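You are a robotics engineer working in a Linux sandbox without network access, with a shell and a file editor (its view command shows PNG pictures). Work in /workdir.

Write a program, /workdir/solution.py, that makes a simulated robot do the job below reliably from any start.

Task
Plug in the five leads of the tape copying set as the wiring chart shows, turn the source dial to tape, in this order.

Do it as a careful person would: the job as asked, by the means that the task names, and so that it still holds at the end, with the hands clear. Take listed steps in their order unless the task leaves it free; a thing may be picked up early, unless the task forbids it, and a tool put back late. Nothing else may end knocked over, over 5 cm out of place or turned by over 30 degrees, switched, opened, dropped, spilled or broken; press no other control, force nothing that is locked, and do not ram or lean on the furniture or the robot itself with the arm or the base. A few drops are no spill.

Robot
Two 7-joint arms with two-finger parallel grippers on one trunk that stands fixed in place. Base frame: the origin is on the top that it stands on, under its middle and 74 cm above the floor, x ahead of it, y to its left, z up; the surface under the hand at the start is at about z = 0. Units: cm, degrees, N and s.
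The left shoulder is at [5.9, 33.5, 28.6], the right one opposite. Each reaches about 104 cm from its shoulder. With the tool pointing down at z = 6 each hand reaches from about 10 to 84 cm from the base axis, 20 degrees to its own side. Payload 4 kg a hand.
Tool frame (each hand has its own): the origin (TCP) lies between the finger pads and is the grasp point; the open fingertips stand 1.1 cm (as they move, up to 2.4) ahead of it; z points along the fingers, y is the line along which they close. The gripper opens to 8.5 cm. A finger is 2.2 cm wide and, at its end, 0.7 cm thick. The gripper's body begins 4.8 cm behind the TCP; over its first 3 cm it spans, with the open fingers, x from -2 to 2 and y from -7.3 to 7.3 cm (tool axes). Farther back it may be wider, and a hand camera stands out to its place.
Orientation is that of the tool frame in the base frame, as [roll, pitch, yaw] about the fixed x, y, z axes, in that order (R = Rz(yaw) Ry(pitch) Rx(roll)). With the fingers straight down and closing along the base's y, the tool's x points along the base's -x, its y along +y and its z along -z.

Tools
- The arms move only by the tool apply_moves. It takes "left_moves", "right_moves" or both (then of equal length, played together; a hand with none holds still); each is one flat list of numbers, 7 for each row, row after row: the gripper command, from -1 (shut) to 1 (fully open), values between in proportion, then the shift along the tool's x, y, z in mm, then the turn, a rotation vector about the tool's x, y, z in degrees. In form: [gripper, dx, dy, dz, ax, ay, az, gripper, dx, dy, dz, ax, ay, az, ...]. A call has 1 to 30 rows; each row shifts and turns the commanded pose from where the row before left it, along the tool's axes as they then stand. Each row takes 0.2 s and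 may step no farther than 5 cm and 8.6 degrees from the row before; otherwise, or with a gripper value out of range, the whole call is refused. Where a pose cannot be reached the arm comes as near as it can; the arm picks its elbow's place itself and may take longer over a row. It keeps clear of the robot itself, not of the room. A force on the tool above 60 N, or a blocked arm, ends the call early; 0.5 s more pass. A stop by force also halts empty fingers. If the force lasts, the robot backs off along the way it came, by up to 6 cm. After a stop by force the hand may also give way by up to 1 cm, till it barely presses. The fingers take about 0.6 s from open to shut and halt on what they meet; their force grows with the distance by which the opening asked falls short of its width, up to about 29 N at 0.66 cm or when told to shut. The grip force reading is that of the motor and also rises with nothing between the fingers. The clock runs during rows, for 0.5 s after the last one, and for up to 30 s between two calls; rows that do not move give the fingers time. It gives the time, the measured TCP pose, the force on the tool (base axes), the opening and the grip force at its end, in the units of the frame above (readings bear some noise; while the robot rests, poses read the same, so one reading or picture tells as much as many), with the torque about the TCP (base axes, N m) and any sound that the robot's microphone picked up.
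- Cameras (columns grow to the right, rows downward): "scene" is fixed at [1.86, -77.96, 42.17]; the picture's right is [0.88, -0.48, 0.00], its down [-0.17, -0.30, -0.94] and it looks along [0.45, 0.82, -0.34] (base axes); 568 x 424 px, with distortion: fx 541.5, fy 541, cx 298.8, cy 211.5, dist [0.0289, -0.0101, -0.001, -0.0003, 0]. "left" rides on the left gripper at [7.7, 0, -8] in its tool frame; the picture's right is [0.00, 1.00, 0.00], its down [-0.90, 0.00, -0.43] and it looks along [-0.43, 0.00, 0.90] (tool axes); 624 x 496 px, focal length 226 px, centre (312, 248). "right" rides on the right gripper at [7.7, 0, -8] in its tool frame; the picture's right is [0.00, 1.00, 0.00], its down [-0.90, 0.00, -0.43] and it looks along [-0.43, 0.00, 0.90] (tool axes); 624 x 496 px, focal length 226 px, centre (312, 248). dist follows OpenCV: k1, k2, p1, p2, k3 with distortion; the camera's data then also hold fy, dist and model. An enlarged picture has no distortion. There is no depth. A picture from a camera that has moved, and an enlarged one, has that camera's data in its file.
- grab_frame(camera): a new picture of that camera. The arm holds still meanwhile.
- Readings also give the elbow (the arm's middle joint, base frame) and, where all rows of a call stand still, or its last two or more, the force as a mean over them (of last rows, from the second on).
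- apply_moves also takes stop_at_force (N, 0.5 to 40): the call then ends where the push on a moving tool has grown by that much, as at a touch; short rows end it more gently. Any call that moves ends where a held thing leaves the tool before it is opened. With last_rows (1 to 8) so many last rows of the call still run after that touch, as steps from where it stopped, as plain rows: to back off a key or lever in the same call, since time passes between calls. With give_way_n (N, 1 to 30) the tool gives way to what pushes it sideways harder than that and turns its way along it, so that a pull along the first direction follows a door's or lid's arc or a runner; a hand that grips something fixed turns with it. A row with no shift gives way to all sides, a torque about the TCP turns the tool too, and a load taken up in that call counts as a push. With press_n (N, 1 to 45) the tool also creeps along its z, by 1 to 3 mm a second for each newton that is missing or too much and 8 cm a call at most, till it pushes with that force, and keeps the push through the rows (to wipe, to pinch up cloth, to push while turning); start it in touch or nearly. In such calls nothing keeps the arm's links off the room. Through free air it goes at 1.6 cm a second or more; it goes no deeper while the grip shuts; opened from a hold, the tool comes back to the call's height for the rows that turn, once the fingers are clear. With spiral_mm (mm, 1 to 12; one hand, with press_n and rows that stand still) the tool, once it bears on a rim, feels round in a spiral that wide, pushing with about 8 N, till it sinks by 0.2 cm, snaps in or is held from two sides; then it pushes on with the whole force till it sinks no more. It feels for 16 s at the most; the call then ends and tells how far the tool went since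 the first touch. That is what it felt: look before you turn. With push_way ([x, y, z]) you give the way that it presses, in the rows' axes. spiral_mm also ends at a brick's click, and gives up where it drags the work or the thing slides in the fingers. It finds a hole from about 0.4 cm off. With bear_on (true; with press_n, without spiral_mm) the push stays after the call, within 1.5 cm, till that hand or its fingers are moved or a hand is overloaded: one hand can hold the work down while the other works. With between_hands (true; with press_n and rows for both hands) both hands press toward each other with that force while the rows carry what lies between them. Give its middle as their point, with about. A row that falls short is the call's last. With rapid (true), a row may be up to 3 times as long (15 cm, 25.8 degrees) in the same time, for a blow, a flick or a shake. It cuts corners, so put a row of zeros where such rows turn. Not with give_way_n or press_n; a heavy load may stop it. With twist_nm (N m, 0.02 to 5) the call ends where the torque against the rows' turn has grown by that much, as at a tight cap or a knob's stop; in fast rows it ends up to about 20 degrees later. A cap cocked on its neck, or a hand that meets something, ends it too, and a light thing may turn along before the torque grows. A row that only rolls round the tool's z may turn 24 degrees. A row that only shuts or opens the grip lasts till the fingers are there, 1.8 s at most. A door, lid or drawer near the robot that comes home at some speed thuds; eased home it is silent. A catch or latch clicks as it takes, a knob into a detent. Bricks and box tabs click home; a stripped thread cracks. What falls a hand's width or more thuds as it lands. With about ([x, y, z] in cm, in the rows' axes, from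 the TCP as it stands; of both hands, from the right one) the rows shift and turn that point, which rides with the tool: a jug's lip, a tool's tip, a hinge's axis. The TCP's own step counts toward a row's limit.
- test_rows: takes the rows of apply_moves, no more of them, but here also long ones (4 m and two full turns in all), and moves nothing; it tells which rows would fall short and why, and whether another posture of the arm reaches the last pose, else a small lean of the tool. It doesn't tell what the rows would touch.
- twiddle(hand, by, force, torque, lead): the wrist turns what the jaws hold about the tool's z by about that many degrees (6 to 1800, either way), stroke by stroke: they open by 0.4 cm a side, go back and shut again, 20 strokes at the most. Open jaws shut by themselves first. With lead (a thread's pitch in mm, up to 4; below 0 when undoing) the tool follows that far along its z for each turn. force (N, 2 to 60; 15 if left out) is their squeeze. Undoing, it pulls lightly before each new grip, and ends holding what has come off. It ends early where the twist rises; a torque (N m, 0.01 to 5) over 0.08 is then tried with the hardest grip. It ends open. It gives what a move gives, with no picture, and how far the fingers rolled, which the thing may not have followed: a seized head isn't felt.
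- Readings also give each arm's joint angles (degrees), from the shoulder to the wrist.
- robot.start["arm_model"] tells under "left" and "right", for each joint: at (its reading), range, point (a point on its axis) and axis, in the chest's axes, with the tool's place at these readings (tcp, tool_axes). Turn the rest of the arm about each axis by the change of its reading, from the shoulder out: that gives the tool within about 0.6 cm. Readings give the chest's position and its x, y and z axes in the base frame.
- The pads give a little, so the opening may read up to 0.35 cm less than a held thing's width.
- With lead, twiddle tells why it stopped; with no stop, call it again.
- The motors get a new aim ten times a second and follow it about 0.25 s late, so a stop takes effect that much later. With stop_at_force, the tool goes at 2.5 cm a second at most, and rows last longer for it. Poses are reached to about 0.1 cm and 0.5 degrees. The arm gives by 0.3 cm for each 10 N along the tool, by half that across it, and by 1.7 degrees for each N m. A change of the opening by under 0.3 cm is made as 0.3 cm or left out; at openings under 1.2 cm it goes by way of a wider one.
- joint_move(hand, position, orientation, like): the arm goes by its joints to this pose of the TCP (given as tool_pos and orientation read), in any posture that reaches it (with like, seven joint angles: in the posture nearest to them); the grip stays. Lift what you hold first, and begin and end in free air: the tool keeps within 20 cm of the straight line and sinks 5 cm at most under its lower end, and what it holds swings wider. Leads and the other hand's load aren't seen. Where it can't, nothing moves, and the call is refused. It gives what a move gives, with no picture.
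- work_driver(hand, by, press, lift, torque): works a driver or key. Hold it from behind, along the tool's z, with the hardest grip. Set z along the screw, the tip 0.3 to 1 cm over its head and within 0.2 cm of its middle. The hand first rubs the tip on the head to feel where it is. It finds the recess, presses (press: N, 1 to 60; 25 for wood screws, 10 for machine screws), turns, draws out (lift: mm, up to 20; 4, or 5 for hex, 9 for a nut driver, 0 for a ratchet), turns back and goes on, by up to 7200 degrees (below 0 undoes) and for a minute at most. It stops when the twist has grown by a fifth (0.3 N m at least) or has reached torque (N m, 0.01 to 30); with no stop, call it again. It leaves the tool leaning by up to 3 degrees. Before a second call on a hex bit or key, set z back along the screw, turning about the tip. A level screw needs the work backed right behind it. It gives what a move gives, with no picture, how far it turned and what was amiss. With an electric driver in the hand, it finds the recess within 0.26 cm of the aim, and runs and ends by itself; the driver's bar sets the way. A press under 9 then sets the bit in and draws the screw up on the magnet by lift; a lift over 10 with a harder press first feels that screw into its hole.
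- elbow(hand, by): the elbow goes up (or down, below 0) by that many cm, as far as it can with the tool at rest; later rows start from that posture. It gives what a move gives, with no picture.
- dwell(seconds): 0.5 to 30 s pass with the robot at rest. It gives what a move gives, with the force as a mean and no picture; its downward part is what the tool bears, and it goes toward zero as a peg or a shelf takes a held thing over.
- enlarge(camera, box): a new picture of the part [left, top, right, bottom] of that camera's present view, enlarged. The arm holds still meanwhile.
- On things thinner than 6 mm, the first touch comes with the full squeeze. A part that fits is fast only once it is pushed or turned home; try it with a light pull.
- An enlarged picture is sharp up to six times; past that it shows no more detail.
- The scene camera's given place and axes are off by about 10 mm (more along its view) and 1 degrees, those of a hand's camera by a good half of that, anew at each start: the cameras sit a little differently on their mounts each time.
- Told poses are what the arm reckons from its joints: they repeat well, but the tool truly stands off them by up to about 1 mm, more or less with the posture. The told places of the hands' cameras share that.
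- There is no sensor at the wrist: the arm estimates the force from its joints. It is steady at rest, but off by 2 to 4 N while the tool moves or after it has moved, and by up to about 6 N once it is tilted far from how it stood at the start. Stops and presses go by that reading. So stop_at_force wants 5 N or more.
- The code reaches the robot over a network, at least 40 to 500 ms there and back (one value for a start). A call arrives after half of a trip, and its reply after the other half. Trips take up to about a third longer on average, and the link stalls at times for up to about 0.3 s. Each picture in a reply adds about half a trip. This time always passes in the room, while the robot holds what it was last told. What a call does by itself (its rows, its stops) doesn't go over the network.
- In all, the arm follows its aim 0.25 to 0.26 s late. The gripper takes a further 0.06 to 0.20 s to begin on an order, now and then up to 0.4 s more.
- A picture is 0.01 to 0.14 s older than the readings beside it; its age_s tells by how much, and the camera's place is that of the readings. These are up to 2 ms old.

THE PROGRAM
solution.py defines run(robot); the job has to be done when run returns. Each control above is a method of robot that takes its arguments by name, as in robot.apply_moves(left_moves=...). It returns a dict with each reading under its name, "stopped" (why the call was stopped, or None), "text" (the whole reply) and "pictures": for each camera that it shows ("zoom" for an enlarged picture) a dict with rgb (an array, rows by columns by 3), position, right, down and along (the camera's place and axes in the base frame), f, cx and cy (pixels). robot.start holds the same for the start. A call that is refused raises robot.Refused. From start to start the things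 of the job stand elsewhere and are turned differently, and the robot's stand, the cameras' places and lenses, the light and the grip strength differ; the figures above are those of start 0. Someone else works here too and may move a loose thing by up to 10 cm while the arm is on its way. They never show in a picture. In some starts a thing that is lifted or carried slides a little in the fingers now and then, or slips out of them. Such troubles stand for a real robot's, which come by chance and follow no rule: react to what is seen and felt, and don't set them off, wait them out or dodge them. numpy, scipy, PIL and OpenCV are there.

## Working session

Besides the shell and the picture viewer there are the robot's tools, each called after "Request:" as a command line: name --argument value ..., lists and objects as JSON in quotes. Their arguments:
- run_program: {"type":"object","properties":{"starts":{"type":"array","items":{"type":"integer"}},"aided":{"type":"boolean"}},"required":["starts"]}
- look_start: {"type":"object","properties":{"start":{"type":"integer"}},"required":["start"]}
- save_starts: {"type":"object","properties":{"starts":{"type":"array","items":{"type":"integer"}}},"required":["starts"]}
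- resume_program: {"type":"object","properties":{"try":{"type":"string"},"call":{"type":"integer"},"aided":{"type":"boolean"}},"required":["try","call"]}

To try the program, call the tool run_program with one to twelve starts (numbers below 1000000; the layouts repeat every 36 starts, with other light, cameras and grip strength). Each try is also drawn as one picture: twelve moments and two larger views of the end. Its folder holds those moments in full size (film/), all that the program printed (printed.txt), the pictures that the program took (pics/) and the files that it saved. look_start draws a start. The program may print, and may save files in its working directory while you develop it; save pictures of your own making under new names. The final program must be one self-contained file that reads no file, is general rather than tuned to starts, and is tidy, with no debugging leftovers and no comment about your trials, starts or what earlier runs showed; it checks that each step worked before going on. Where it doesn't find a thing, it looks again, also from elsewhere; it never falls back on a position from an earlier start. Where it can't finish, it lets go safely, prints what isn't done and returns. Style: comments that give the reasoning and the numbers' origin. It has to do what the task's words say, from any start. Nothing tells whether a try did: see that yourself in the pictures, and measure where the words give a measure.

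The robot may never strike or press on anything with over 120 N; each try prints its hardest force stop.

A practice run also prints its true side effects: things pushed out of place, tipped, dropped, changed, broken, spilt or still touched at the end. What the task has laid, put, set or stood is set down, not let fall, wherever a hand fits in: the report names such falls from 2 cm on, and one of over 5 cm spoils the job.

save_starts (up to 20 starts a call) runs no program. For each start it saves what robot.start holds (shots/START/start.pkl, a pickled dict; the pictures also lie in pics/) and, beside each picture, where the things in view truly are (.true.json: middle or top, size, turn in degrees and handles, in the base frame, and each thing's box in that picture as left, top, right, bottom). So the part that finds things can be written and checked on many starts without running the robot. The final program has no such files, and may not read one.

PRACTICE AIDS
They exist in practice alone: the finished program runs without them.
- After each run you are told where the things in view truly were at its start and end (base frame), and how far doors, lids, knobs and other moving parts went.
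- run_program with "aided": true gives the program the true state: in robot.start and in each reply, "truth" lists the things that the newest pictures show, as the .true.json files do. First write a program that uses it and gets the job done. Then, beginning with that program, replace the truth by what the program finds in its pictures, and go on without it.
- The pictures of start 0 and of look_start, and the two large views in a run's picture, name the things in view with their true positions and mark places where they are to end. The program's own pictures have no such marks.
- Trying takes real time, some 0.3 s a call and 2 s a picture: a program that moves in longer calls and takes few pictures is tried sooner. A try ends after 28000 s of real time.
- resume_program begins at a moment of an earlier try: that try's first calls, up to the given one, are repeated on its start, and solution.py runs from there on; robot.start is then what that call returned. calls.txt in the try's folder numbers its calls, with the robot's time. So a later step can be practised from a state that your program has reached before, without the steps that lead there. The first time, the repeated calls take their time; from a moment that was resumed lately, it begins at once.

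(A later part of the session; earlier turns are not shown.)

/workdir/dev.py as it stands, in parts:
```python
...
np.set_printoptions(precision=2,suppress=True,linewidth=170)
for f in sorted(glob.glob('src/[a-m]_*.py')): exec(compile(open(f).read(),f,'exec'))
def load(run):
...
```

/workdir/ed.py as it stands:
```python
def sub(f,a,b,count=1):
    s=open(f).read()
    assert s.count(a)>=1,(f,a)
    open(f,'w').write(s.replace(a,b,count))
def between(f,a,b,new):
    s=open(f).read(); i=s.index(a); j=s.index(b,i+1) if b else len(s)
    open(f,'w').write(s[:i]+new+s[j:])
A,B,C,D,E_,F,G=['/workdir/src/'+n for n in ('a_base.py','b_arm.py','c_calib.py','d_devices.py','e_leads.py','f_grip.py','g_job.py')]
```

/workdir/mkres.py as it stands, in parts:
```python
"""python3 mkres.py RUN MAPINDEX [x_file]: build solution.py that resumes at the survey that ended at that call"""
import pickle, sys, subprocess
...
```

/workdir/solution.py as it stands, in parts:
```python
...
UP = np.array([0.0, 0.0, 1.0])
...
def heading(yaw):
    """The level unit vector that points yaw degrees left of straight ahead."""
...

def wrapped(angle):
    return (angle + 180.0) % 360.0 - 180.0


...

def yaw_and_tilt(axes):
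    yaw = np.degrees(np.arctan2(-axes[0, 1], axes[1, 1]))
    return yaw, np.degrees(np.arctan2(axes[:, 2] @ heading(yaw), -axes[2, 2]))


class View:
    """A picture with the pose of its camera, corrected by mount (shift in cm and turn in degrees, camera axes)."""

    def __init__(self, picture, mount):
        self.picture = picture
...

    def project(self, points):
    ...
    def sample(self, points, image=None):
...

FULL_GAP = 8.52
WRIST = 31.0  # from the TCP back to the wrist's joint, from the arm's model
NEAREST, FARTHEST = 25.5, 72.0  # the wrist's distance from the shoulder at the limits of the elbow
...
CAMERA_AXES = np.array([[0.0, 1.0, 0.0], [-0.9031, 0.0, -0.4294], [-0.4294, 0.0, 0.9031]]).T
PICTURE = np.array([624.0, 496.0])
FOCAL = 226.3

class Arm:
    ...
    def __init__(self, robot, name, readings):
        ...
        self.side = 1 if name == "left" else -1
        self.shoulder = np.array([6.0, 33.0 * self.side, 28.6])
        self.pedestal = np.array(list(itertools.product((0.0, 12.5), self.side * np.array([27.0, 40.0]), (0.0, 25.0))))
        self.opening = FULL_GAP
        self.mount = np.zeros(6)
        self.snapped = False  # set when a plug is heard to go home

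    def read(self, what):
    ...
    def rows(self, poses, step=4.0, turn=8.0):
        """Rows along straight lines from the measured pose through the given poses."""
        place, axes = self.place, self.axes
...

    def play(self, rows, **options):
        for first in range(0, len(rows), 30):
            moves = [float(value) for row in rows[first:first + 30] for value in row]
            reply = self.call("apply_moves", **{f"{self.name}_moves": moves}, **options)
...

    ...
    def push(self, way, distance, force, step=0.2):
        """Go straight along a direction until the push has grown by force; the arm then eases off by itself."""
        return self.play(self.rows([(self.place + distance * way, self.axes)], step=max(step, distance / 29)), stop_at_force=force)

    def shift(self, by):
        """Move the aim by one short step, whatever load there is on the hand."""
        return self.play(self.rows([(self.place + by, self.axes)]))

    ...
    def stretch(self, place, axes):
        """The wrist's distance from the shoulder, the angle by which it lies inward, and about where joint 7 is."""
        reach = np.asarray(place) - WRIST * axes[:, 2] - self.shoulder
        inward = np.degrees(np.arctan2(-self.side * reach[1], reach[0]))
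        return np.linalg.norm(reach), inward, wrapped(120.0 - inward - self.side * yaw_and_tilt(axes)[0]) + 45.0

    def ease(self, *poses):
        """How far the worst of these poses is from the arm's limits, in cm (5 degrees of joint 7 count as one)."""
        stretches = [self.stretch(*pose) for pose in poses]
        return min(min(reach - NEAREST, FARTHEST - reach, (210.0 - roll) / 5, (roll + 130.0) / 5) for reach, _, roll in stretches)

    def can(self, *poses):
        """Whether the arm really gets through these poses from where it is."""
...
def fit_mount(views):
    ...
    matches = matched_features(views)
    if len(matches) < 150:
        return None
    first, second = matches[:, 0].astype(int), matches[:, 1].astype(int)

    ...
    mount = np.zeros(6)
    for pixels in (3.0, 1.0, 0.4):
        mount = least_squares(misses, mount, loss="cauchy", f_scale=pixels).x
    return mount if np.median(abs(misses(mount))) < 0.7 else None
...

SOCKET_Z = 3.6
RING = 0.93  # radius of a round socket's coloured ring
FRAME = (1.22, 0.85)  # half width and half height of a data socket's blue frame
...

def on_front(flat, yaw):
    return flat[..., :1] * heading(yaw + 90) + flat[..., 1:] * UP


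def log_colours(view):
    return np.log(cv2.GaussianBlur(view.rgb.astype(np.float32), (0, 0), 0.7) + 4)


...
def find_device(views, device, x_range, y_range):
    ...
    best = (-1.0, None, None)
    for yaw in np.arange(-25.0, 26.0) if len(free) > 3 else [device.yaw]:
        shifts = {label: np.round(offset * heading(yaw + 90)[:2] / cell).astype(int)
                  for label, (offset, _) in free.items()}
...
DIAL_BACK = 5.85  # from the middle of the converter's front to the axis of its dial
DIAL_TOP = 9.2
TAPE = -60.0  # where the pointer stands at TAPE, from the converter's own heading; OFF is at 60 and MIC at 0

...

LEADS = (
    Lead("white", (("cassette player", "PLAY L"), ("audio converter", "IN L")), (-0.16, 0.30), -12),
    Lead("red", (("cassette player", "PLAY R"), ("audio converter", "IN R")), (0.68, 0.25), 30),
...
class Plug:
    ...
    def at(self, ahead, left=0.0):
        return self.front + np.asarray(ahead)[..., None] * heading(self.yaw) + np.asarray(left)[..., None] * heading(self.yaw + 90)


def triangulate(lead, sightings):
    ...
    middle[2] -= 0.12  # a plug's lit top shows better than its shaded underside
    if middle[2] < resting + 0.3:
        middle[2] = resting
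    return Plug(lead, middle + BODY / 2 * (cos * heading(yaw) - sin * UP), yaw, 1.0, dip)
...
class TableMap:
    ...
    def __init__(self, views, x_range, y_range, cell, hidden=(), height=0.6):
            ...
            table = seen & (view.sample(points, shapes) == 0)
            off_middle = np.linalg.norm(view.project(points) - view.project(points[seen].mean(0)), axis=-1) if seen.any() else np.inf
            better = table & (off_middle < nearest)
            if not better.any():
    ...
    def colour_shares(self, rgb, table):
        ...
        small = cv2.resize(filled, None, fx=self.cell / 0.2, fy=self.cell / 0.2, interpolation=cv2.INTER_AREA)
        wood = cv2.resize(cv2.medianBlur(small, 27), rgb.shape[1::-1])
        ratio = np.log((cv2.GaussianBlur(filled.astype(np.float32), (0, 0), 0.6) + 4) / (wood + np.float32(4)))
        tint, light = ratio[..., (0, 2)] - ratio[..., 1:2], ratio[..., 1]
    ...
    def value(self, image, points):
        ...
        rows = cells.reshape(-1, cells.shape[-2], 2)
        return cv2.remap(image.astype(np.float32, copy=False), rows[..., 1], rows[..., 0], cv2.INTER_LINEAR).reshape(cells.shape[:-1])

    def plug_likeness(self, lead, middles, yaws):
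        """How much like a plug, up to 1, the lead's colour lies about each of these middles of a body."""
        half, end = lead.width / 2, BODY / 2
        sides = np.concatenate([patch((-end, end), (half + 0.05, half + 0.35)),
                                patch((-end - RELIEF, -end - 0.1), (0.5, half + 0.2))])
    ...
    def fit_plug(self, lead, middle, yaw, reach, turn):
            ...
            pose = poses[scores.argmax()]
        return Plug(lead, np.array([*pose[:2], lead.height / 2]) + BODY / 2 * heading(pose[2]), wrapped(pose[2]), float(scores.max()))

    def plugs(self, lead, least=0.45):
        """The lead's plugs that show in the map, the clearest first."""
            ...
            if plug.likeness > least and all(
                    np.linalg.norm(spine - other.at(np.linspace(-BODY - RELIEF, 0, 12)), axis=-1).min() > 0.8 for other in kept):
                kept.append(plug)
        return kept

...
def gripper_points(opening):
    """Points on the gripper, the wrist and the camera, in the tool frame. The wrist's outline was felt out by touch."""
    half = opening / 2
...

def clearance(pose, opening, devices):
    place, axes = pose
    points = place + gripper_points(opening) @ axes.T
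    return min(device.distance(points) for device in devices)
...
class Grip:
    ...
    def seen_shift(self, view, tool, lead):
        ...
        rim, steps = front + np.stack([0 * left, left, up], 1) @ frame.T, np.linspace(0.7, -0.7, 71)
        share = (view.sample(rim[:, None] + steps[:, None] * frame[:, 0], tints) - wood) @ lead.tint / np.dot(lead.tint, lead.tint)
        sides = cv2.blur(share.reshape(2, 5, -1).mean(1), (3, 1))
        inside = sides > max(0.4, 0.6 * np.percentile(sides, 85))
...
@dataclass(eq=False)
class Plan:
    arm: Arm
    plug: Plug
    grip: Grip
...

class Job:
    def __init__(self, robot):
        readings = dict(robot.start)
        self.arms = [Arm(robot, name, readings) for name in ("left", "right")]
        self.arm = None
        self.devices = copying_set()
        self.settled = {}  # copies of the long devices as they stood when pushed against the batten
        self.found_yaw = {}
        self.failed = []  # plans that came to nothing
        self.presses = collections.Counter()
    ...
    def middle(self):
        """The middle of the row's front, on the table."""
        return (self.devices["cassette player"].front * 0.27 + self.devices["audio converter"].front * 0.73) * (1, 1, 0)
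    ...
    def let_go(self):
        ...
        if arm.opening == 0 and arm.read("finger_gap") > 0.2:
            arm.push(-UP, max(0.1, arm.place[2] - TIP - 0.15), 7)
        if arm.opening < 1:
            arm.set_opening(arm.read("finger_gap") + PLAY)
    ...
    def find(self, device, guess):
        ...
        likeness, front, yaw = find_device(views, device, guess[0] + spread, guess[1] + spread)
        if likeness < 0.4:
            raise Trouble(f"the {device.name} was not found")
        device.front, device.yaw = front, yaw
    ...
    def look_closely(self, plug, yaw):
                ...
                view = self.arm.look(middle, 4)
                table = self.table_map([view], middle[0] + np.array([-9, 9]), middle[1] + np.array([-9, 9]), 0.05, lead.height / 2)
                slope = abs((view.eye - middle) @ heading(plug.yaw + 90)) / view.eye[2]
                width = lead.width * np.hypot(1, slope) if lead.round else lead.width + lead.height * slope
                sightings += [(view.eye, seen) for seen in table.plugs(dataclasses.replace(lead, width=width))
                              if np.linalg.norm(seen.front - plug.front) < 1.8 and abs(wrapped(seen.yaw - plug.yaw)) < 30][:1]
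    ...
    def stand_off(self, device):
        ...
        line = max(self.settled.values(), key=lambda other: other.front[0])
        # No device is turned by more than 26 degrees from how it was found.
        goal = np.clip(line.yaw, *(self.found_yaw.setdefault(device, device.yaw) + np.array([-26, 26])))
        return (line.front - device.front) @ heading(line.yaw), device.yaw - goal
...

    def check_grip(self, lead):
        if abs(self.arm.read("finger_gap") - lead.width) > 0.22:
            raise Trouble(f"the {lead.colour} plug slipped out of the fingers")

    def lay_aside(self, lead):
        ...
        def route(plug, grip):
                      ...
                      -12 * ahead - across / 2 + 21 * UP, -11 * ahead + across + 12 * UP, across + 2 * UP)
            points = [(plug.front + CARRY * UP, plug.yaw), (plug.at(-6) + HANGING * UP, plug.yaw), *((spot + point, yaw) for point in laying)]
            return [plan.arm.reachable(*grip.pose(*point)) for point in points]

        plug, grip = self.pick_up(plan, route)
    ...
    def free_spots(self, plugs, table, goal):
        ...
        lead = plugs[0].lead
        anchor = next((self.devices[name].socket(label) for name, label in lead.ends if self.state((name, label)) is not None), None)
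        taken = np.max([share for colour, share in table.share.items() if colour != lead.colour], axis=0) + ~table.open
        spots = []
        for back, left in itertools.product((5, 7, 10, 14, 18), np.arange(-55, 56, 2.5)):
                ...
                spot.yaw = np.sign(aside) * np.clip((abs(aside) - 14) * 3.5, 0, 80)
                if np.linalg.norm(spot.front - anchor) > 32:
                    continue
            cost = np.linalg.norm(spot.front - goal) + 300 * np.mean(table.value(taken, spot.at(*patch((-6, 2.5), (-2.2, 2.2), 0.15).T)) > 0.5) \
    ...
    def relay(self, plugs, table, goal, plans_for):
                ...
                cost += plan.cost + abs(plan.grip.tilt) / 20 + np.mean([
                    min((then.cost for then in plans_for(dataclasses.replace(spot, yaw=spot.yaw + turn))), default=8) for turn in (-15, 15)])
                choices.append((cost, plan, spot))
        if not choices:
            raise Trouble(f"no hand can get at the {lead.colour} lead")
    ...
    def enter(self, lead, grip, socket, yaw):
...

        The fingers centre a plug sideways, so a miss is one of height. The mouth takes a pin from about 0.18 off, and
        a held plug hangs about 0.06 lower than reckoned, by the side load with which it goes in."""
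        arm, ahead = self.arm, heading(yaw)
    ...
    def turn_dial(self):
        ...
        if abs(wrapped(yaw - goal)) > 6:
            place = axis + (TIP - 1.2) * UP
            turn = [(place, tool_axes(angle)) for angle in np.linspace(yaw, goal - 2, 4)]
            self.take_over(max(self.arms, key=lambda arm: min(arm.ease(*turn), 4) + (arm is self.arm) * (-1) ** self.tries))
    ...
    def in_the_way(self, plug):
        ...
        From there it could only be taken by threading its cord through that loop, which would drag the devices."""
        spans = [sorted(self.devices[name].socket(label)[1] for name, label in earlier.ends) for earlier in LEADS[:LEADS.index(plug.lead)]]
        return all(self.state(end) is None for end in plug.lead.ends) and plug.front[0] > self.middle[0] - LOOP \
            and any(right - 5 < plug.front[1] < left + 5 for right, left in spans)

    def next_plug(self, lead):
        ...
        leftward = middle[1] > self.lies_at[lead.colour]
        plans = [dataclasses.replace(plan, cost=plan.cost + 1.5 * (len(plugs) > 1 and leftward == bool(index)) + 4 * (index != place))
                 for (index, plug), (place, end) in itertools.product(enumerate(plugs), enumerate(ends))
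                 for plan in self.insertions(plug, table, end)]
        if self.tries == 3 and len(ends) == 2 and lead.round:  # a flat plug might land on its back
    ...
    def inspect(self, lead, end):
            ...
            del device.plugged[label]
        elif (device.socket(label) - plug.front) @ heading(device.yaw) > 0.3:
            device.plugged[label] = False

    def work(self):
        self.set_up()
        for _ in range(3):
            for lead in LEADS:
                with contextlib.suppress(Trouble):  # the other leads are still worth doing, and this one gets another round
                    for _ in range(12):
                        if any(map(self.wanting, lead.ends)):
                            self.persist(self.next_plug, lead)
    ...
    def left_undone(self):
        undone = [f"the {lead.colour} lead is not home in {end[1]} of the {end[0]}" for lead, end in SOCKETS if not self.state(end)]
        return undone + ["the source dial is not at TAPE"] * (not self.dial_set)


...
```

```bash
cd /workdir && cat > tidy.py <<'EOF'
from ed import *
# ---- base
sub(A,'''def wrapped(angle):
''','''def wrapped(angle):
    """The same angle between -180 and 180."""
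''')
sub(A,'''def yaw_and_tilt(axes):
''','''def yaw_and_tilt(axes):
    """The inverse of tool_axes, for a tool without roll."""
''')
# ---- arms
sub(B,"FULL_GAP = 8.52\n","FULL_GAP = 8.52  # the fingers' opening at the gripper command 1\n")
sub(B,"PICTURE = np.array([624.0, 496.0])\n","PICTURE = np.array([624.0, 496.0])  # its size and focal length in pixels\n")
sub(B,'''        self.shoulder = np.array([6.0, 33.0 * self.side, 28.6])
''','''        self.shoulder = np.array([6.0, 33.0 * self.side, 28.6])  # on joint 1's axis, from the arm's model
        # The corners of a box round the arm's foot.
''')
sub(B,"        self.mount = np.zeros(6)\n","        self.mount = np.zeros(6)  # how the camera really sits; see View\n")
sub(B,'''        """Rows along straight lines from the measured pose through the given poses."""''',
 '''        """Rows along straight lines from the measured pose through the given poses, within a row's 5 cm and 8.6 degrees."""''')
sub(B,'''    def play(self, rows, **options):
''','''    def play(self, rows, **options):
        """Run rows, 30 to a call, until one call is stopped."""
''')
sub(B,'''        """Go straight along a direction until the push has grown by force; the arm then eases off by itself."""
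        return self.play(self.rows([(self.place + distance * way, self.axes)], step=max(step, distance / 29)), stop_at_force=force)
''','''        """Go straight along a direction until the push has grown by force; the arm then eases off by itself.

        Short rows make a soft stop. They all go into one call, since a second one would count the force afresh."""
        return self.play(self.rows([(self.place + distance * way, self.axes)], step=max(step, distance / 29)),
                         stop_at_force=force)
''')
sub(B,'''        """The wrist's distance from the shoulder, the angle by which it lies inward, and about where joint 7 is."""''',
'''        """The wrist's distance from the shoulder, the angle by which it lies inward, and about where joint 7 is.

        With the elbow up, joint 7 reads about 165 when arm and tool both point ahead, and takes up what they differ by."""''')
sub(B,'''        """How far the worst of these poses is from the arm's limits, in cm (5 degrees of joint 7 count as one)."""''',
'''        """How far the worst of these poses is from the arm's limits, in cm; 5 degrees of joint 7 count as one.

        Joint 7 stops at 175 degrees either way, and swinging the elbow shifts that span by about 40."""''')
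sub(B,'''        return min(min(reach - NEAREST, FARTHEST - reach, (210.0 - roll) / 5, (roll + 130.0) / 5) for reach, _, roll in stretches)
''','''        return min(min(reach - NEAREST, FARTHEST - reach, (210.0 - roll) / 5, (roll + 130.0) / 5)
                   for reach, _, roll in stretches)
''')
# ---- calibration
sub(C,'''    if len(matches) < 150:
''','''    if len(matches) < 150:  # the devices' print and the chart give many hundreds
''')
sub(C,'''    for pixels in (3.0, 1.0, 0.4):
''','''    for pixels in (3.0, 1.0, 0.4):  # from the told pose's error of a degree down to the features' own
''')
# ---- devices
sub(D,"SOCKET_Z = 3.6\n","SOCKET_Z = 3.6  # height of every socket's middle\n")
sub(D,'''def on_front(flat, yaw):
''','''def on_front(flat, yaw):
    """(left, up) pairs on a device's front as offsets in space."""
''')
sub(D,'''def log_colours(view):
''','''def log_colours(view):
    """In logarithms, a step between two colours is the same in any light. The 4 keeps dark noise down."""
''')
sub(D,'''    for yaw in np.arange(-25.0, 26.0) if len(free) > 3 else [device.yaw]:
''','''    for yaw in np.arange(-25.0, 26.0) if len(free) > 3 else [device.yaw]:  # only a long row of sockets shows the yaw
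''')
sub(D,"DIAL_TOP = 9.2\n","DIAL_TOP = 9.2  # height of the bar that bears the pointer\n")
# ---- leads
sub(E_,'''LEADS = (
''','''# The wiring chart of the set, in the order of work: short leads first, so that the long ones come to lie over them.
LEADS = (
''')
sub(E_,'''        return self.front + np.asarray(ahead)[..., None] * heading(self.yaw) + np.asarray(left)[..., None] * heading(self.yaw + 90)
''','''        return self.front + np.asarray(ahead)[..., None] * heading(self.yaw) \\
            + np.asarray(left)[..., None] * heading(self.yaw + 90)
''')
sub(E_,"    if middle[2] < resting + 0.3:\n","    if middle[2] < resting + 0.3:  # on a cord it would lie 0.4 higher\n")
sub(E_,'''            off_middle = np.linalg.norm(view.project(points) - view.project(points[seen].mean(0)), axis=-1) if seen.any() else np.inf
''','''            # Each cell is taken from the view that has it nearest to its middle.
            off_middle = np.linalg.norm(view.project(points) - view.project(points[seen].mean(0)), axis=-1) \\
                if seen.any() else np.inf
''')
sub(E_,"        wood = cv2.resize(cv2.medianBlur(small, 27), rgb.shape[1::-1])\n","        wood = cv2.resize(cv2.medianBlur(small, 27), rgb.shape[1::-1])  # over 5 cm, where plugs and cords are the lesser part\n")
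sub(E_,'''        return cv2.remap(image.astype(np.float32, copy=False), rows[..., 1], rows[..., 0], cv2.INTER_LINEAR).reshape(cells.shape[:-1])
''','''        return cv2.remap(image.astype(np.float32, copy=False), rows[..., 1], rows[..., 0],
                         cv2.INTER_LINEAR).reshape(cells.shape[:-1])
''')
sub(E_,'''        """How much like a plug, up to 1, the lead's colour lies about each of these middles of a body."""''',
'''        """How much like a plug, up to 1, the lead's colour lies about each of these middles of a body.

        Colour on the body and its tail counts for it; colour beside them or where the bare pin should be counts against."""''')
sub(E_,'''        return Plug(lead, np.array([*pose[:2], lead.height / 2]) + BODY / 2 * heading(pose[2]), wrapped(pose[2]), float(scores.max()))
''','''        return Plug(lead, np.array([*pose[:2], lead.height / 2]) + BODY / 2 * heading(pose[2]), wrapped(pose[2]),
                    float(scores.max()))
''')
sub(E_,'''                    np.linalg.norm(spine - other.at(np.linspace(-BODY - RELIEF, 0, 12)), axis=-1).min() > 0.8 for other in kept):
''','''                    np.linalg.norm(spine - other.at(np.linspace(-BODY - RELIEF, 0, 12)), axis=-1).min() > 0.8
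                    for other in kept):
''')
# ---- grip
sub(F,'''    """Points on the gripper, the wrist and the camera, in the tool frame. The wrist's outline was felt out by touch."""''',
'''    """Points on the outline of the fingers, the gripper's body, the wrist and the camera, in the tool frame."""''')
sub(F,'''def clearance(pose, opening, devices):
''','''def clearance(pose, opening, devices):
    """How near the hand comes to any of the devices."""
''')
sub(F,'''        share = (view.sample(rim[:, None] + steps[:, None] * frame[:, 0], tints) - wood) @ lead.tint / np.dot(lead.tint, lead.tint)
''','''        share = (view.sample(rim[:, None] + steps[:, None] * frame[:, 0], tints) - wood) @ lead.tint \\
            / np.dot(lead.tint, lead.tint)
''')
# ---- job
sub(G,'''class Plan:
''','''class Plan:
    """A way to take a plug, and the socket that it is meant for. A cost of 1 is about that of a doubtful reach."""
''')
sub(G,'''class Job:
''','''class Job:
    """What is known of the set, and the steps that change it."""

''')
sub(G,"        self.arm = None\n        self.devices","        self.arm = None  # the one at work\n        self.devices")
sub(G,"        self.found_yaw = {}\n","        self.found_yaw = {}  # each device's yaw before it was first pushed\n")
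sub(G,'''        """The middle of the row's front, on the table."""''','''        """The middle of the row's front, on the table; the weights follow from the devices' widths."""''')
sub(G,'''            arm.push(-UP, max(0.1, arm.place[2] - TIP - 0.15), 7)
''','''            arm.push(-UP, max(0.1, arm.place[2] - TIP - 0.15), 7)  # the lightest touch that the force reading shows
''')
sub(G,'''        if likeness < 0.4:
''','''        if likeness < 0.4:  # the sockets in plain view come to 0.7 or more
''')
sub(G,'''                table = self.table_map([view], middle[0] + np.array([-9, 9]), middle[1] + np.array([-9, 9]), 0.05, lead.height / 2)
''','''                table = self.table_map([view], middle[0] + np.array([-9, 9]), middle[1] + np.array([-9, 9]), 0.05,
                                       lead.height / 2)
                # Seen at a slant, a body covers more of the map than its own width.
''')
sub(G,'''        # No device is turned by more than 26 degrees from how it was found.
''','''        # A device may not end up turned by 30 degrees from how it was found.
''')
sub(G,'''            points = [(plug.front + CARRY * UP, plug.yaw), (plug.at(-6) + HANGING * UP, plug.yaw), *((spot + point, yaw) for point in laying)]
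''','''            points = [(plug.front + CARRY * UP, plug.yaw), (plug.at(-6) + HANGING * UP, plug.yaw),
                      *((spot + point, yaw) for point in laying)]
''')
sub(G,'''        anchor = next((self.devices[name].socket(label) for name, label in lead.ends if self.state((name, label)) is not None), None)
''','''        anchor = next((self.devices[name].socket(label) for name, label in lead.ends if self.state((name, label)) is not None),
                      None)
''')
sub(G,'''                if np.linalg.norm(spot.front - anchor) > 32:
''','''                if np.linalg.norm(spot.front - anchor) > 32:  # the cord must stay slack
''')
sub(G,'''            cost = np.linalg.norm(spot.front - goal) + 300 * np.mean(table.value(taken, spot.at(*patch((-6, 2.5), (-2.2, 2.2), 0.15).T)) > 0.5) \\
''','''            cost = np.linalg.norm(spot.front - goal) \\
                + 300 * np.mean(table.value(taken, spot.at(*patch((-6, 2.5), (-2.2, 2.2), 0.15).T)) > 0.5) \\
''')
sub(G,'''                    min((then.cost for then in plans_for(dataclasses.replace(spot, yaw=spot.yaw + turn))), default=8) for turn in (-15, 15)])
''','''                    min((then.cost for then in plans_for(dataclasses.replace(spot, yaw=spot.yaw + turn))), default=8)
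                    for turn in (-15, 15)])
''')
sub(G,'''        spans = [sorted(self.devices[name].socket(label)[1] for name, label in earlier.ends) for earlier in LEADS[:LEADS.index(plug.lead)]]
''','''        spans = [sorted(self.devices[name].socket(label)[1] for name, label in earlier.ends)
                 for earlier in LEADS[:LEADS.index(plug.lead)]]
''')
sub(G,'''        plans = [dataclasses.replace(plan, cost=plan.cost + 1.5 * (len(plugs) > 1 and leftward == bool(index)) + 4 * (index != place))
''','''        plans = [dataclasses.replace(plan, cost=plan.cost + 1.5 * (len(plugs) > 1 and leftward == bool(index))
                                     + 4 * (index != place))
''')
sub(G,'''        undone = [f"the {lead.colour} lead is not home in {end[1]} of the {end[0]}" for lead, end in SOCKETS if not self.state(end)]
''','''        undone = [f"the {lead.colour} lead is not home in {end[1]} of the {end[0]}"
                  for lead, end in SOCKETS if not self.state(end)]
''')
sub(G,'''        The fingers centre a plug sideways, so a miss is one of height. The mouth takes a pin from about 0.18 off, and
        a held plug hangs about 0.06 lower than reckoned, by the side load with which it goes in."""''',
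'''        The fingers centre a plug sideways, so a miss is one of height. The mouth takes a pin from about 0.18 off, hence
        the steps of 0.2; the first aim is a little high, since the cord's weight draws a held plug down."""''')
sub(G,'''    def check_grip(self, lead):
''','''    def check_grip(self, lead):
        """The opening must be that of the plug's body, but for the give of the pads."""
''')
sub(G,'''            place = axis + (TIP - 1.2) * UP
''','''            place = axis + (TIP - 1.2) * UP  # the fingertips reach 1.2 down the bar's sides
''')
sub(G,'''    def work(self):
''','''    def work(self):
        """The leads first, in up to three rounds with a look at every plug after each; the dial only after that."""
''')
sub(G,'''                    for _ in range(12):
''','''                    for _ in range(12):  # two plugs, with room for laying aside and for further pushes
''')
sub(G,'''        elif (device.socket(label) - plug.front) @ heading(device.yaw) > 0.3:
''','''        elif (device.socket(label) - plug.front) @ heading(device.yaw) > 0.3:  # twice the error of this look
''')
EOF
python3 tidy.py && cat > head.txt <<'EOF'
"""Plug in the five leads of the tape copying set as its wiring chart shows, then turn the source dial to TAPE.

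All looking is done with the hand cameras. Lengths are in cm, angles in degrees and forces in N, in the base frame.
The sizes and colours of the set's parts are built in; where they stand and lie is found anew each time.

1. Each hand camera is calibrated on the devices' print, since its told pose is off by more than a socket forgives.
2. The devices are found by their coloured sockets and eased back against the batten, which bears the plugs' push.
3. Each plug is found by its colour, taken from the table, felt into its socket and pushed till it is heard to snap
   home. A lead that lies where the loop of an earlier one will hang is laid aside first. Then every seat is looked at.
4. The dial's pointer is read, the dial is turned, and the pointer is read again.

A step that does not come out as planned raises Trouble; the hand then lets go and the step begins with a new look.
"""
EOF
cat > mkfinal.py <<'EOF'
import glob, re, ast
def body(d):
    text = ''.join(open(f).read() for f in sorted(glob.glob(d + '/[a-m]_*.py')))
    return re.sub(r'(?m)^ *note\(.*\)\n', '', text)
def shape(text):
    tree = ast.parse(text)
    for n in ast.walk(tree):
        if isinstance(n, (ast.FunctionDef, ast.ClassDef, ast.Module)) and ast.get_docstring(n) is not None:
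            n.body = n.body[1:] or [ast.Pass()]
    return ast.dump(tree)
text = open('head.txt').read() + body('src')
open('solution.py', 'w').write(text)
print('same code as src_031:', shape(text) == shape(body('src_031')), '| lines', text.count('\n'), '| longest', max(map(len, text.split('\n'))))
tree = ast.parse(text)
loads = {n.id for n in ast.walk(tree) if isinstance(n, ast.Name) and isinstance(n.ctx, ast.Load)} | {n.attr for n in ast.walk(tree) if isinstance(n, ast.Attribute) and isinstance(n.ctx, ast.Load)}
for n in ast.walk(tree):
    if isinstance(n, (ast.FunctionDef, ast.ClassDef)) and n.name not in loads and n.name not in ('run', '__init__'): print('unused', n.name)
    if isinstance(n, ast.FunctionDef):
        used = {m.id for m in ast.walk(n) if isinstance(m, ast.Name) and isinstance(m.ctx, ast.Load)}
        for v in {m.id for m in ast.walk(n) if isinstance(m, ast.Name) and isinstance(m.ctx, ast.Store)} | {a.arg for a in n.args.args}:
            if v not in used and v not in ('_', 'self'): print('unused local', n.name, v)
    if isinstance(n, ast.Attribute) and isinstance(n.ctx, ast.Store) and n.attr not in loads: print('unused attr', n.attr)
for n in tree.body:
    if isinstance(n, ast.Assign):
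        for m in ast.walk(n.targets[0]):
            if isinstance(m, ast.Name) and m.id not in loads: print('unused global', m.id)
EOF
python3 mkfinal.py; grep -nE "note\(|open\(|pickle|truth|start [0-9]|trial|print\(" solution.py
```

```text
same code as src_031: True | lines 1484 | longest 128
1480:        print(f"Giving up: {trouble}.")
1484:    print(f"Not done: {'; '.join(undone)}." if undone else "All five leads are plugged in and the dial is at TAPE.")
```

```bash
cd /workdir && python3 - <<'EOF'
from ed import *
sub(E_,"# The wiring chart of the set, in the order of work: short leads first, so that the long ones come to lie over them.","# The set's wiring chart, in the order of work; each lead's ends are named from left to right.")
sub(G,"# the sockets in plain view come to 0.7 or more","# sockets in plain view come to about 0.8")
EOF
python3 - <<'EOF'
from dev import *
for run in ['runs/031_start59','runs/031_start36']:
    L=[l for l in load(run) if not l['zoom']]
    for h in ('left','right'):
        print(run,h,len(matched_features([View(l['pic'],np.zeros(6)) for l in L if l['hand']==h][:8])))
EOF
python3 mkfinal.py && python3 -m py_compile solution.py && cp solution.py final_a.py && python3 -c "
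import random; random.seed(20261230); s=[random.randrange(100,1000000) for _ in range(12)]; print(s,[x%36 for x in s])"
```

```text
runs/031_start59 left 692
runs/031_start59 right 587
runs/031_start36 left 857
runs/031_start36 right 547
same code as src_031: True | lines 1484 | longest 128
[769662, 201129, 594319, 894588, 586031, 878120, 727853, 261671, 713534, 172574, 927429, 815680] [18, 33, 31, 24, 23, 8, 5, 23, 14, 26, 33, 28]
```

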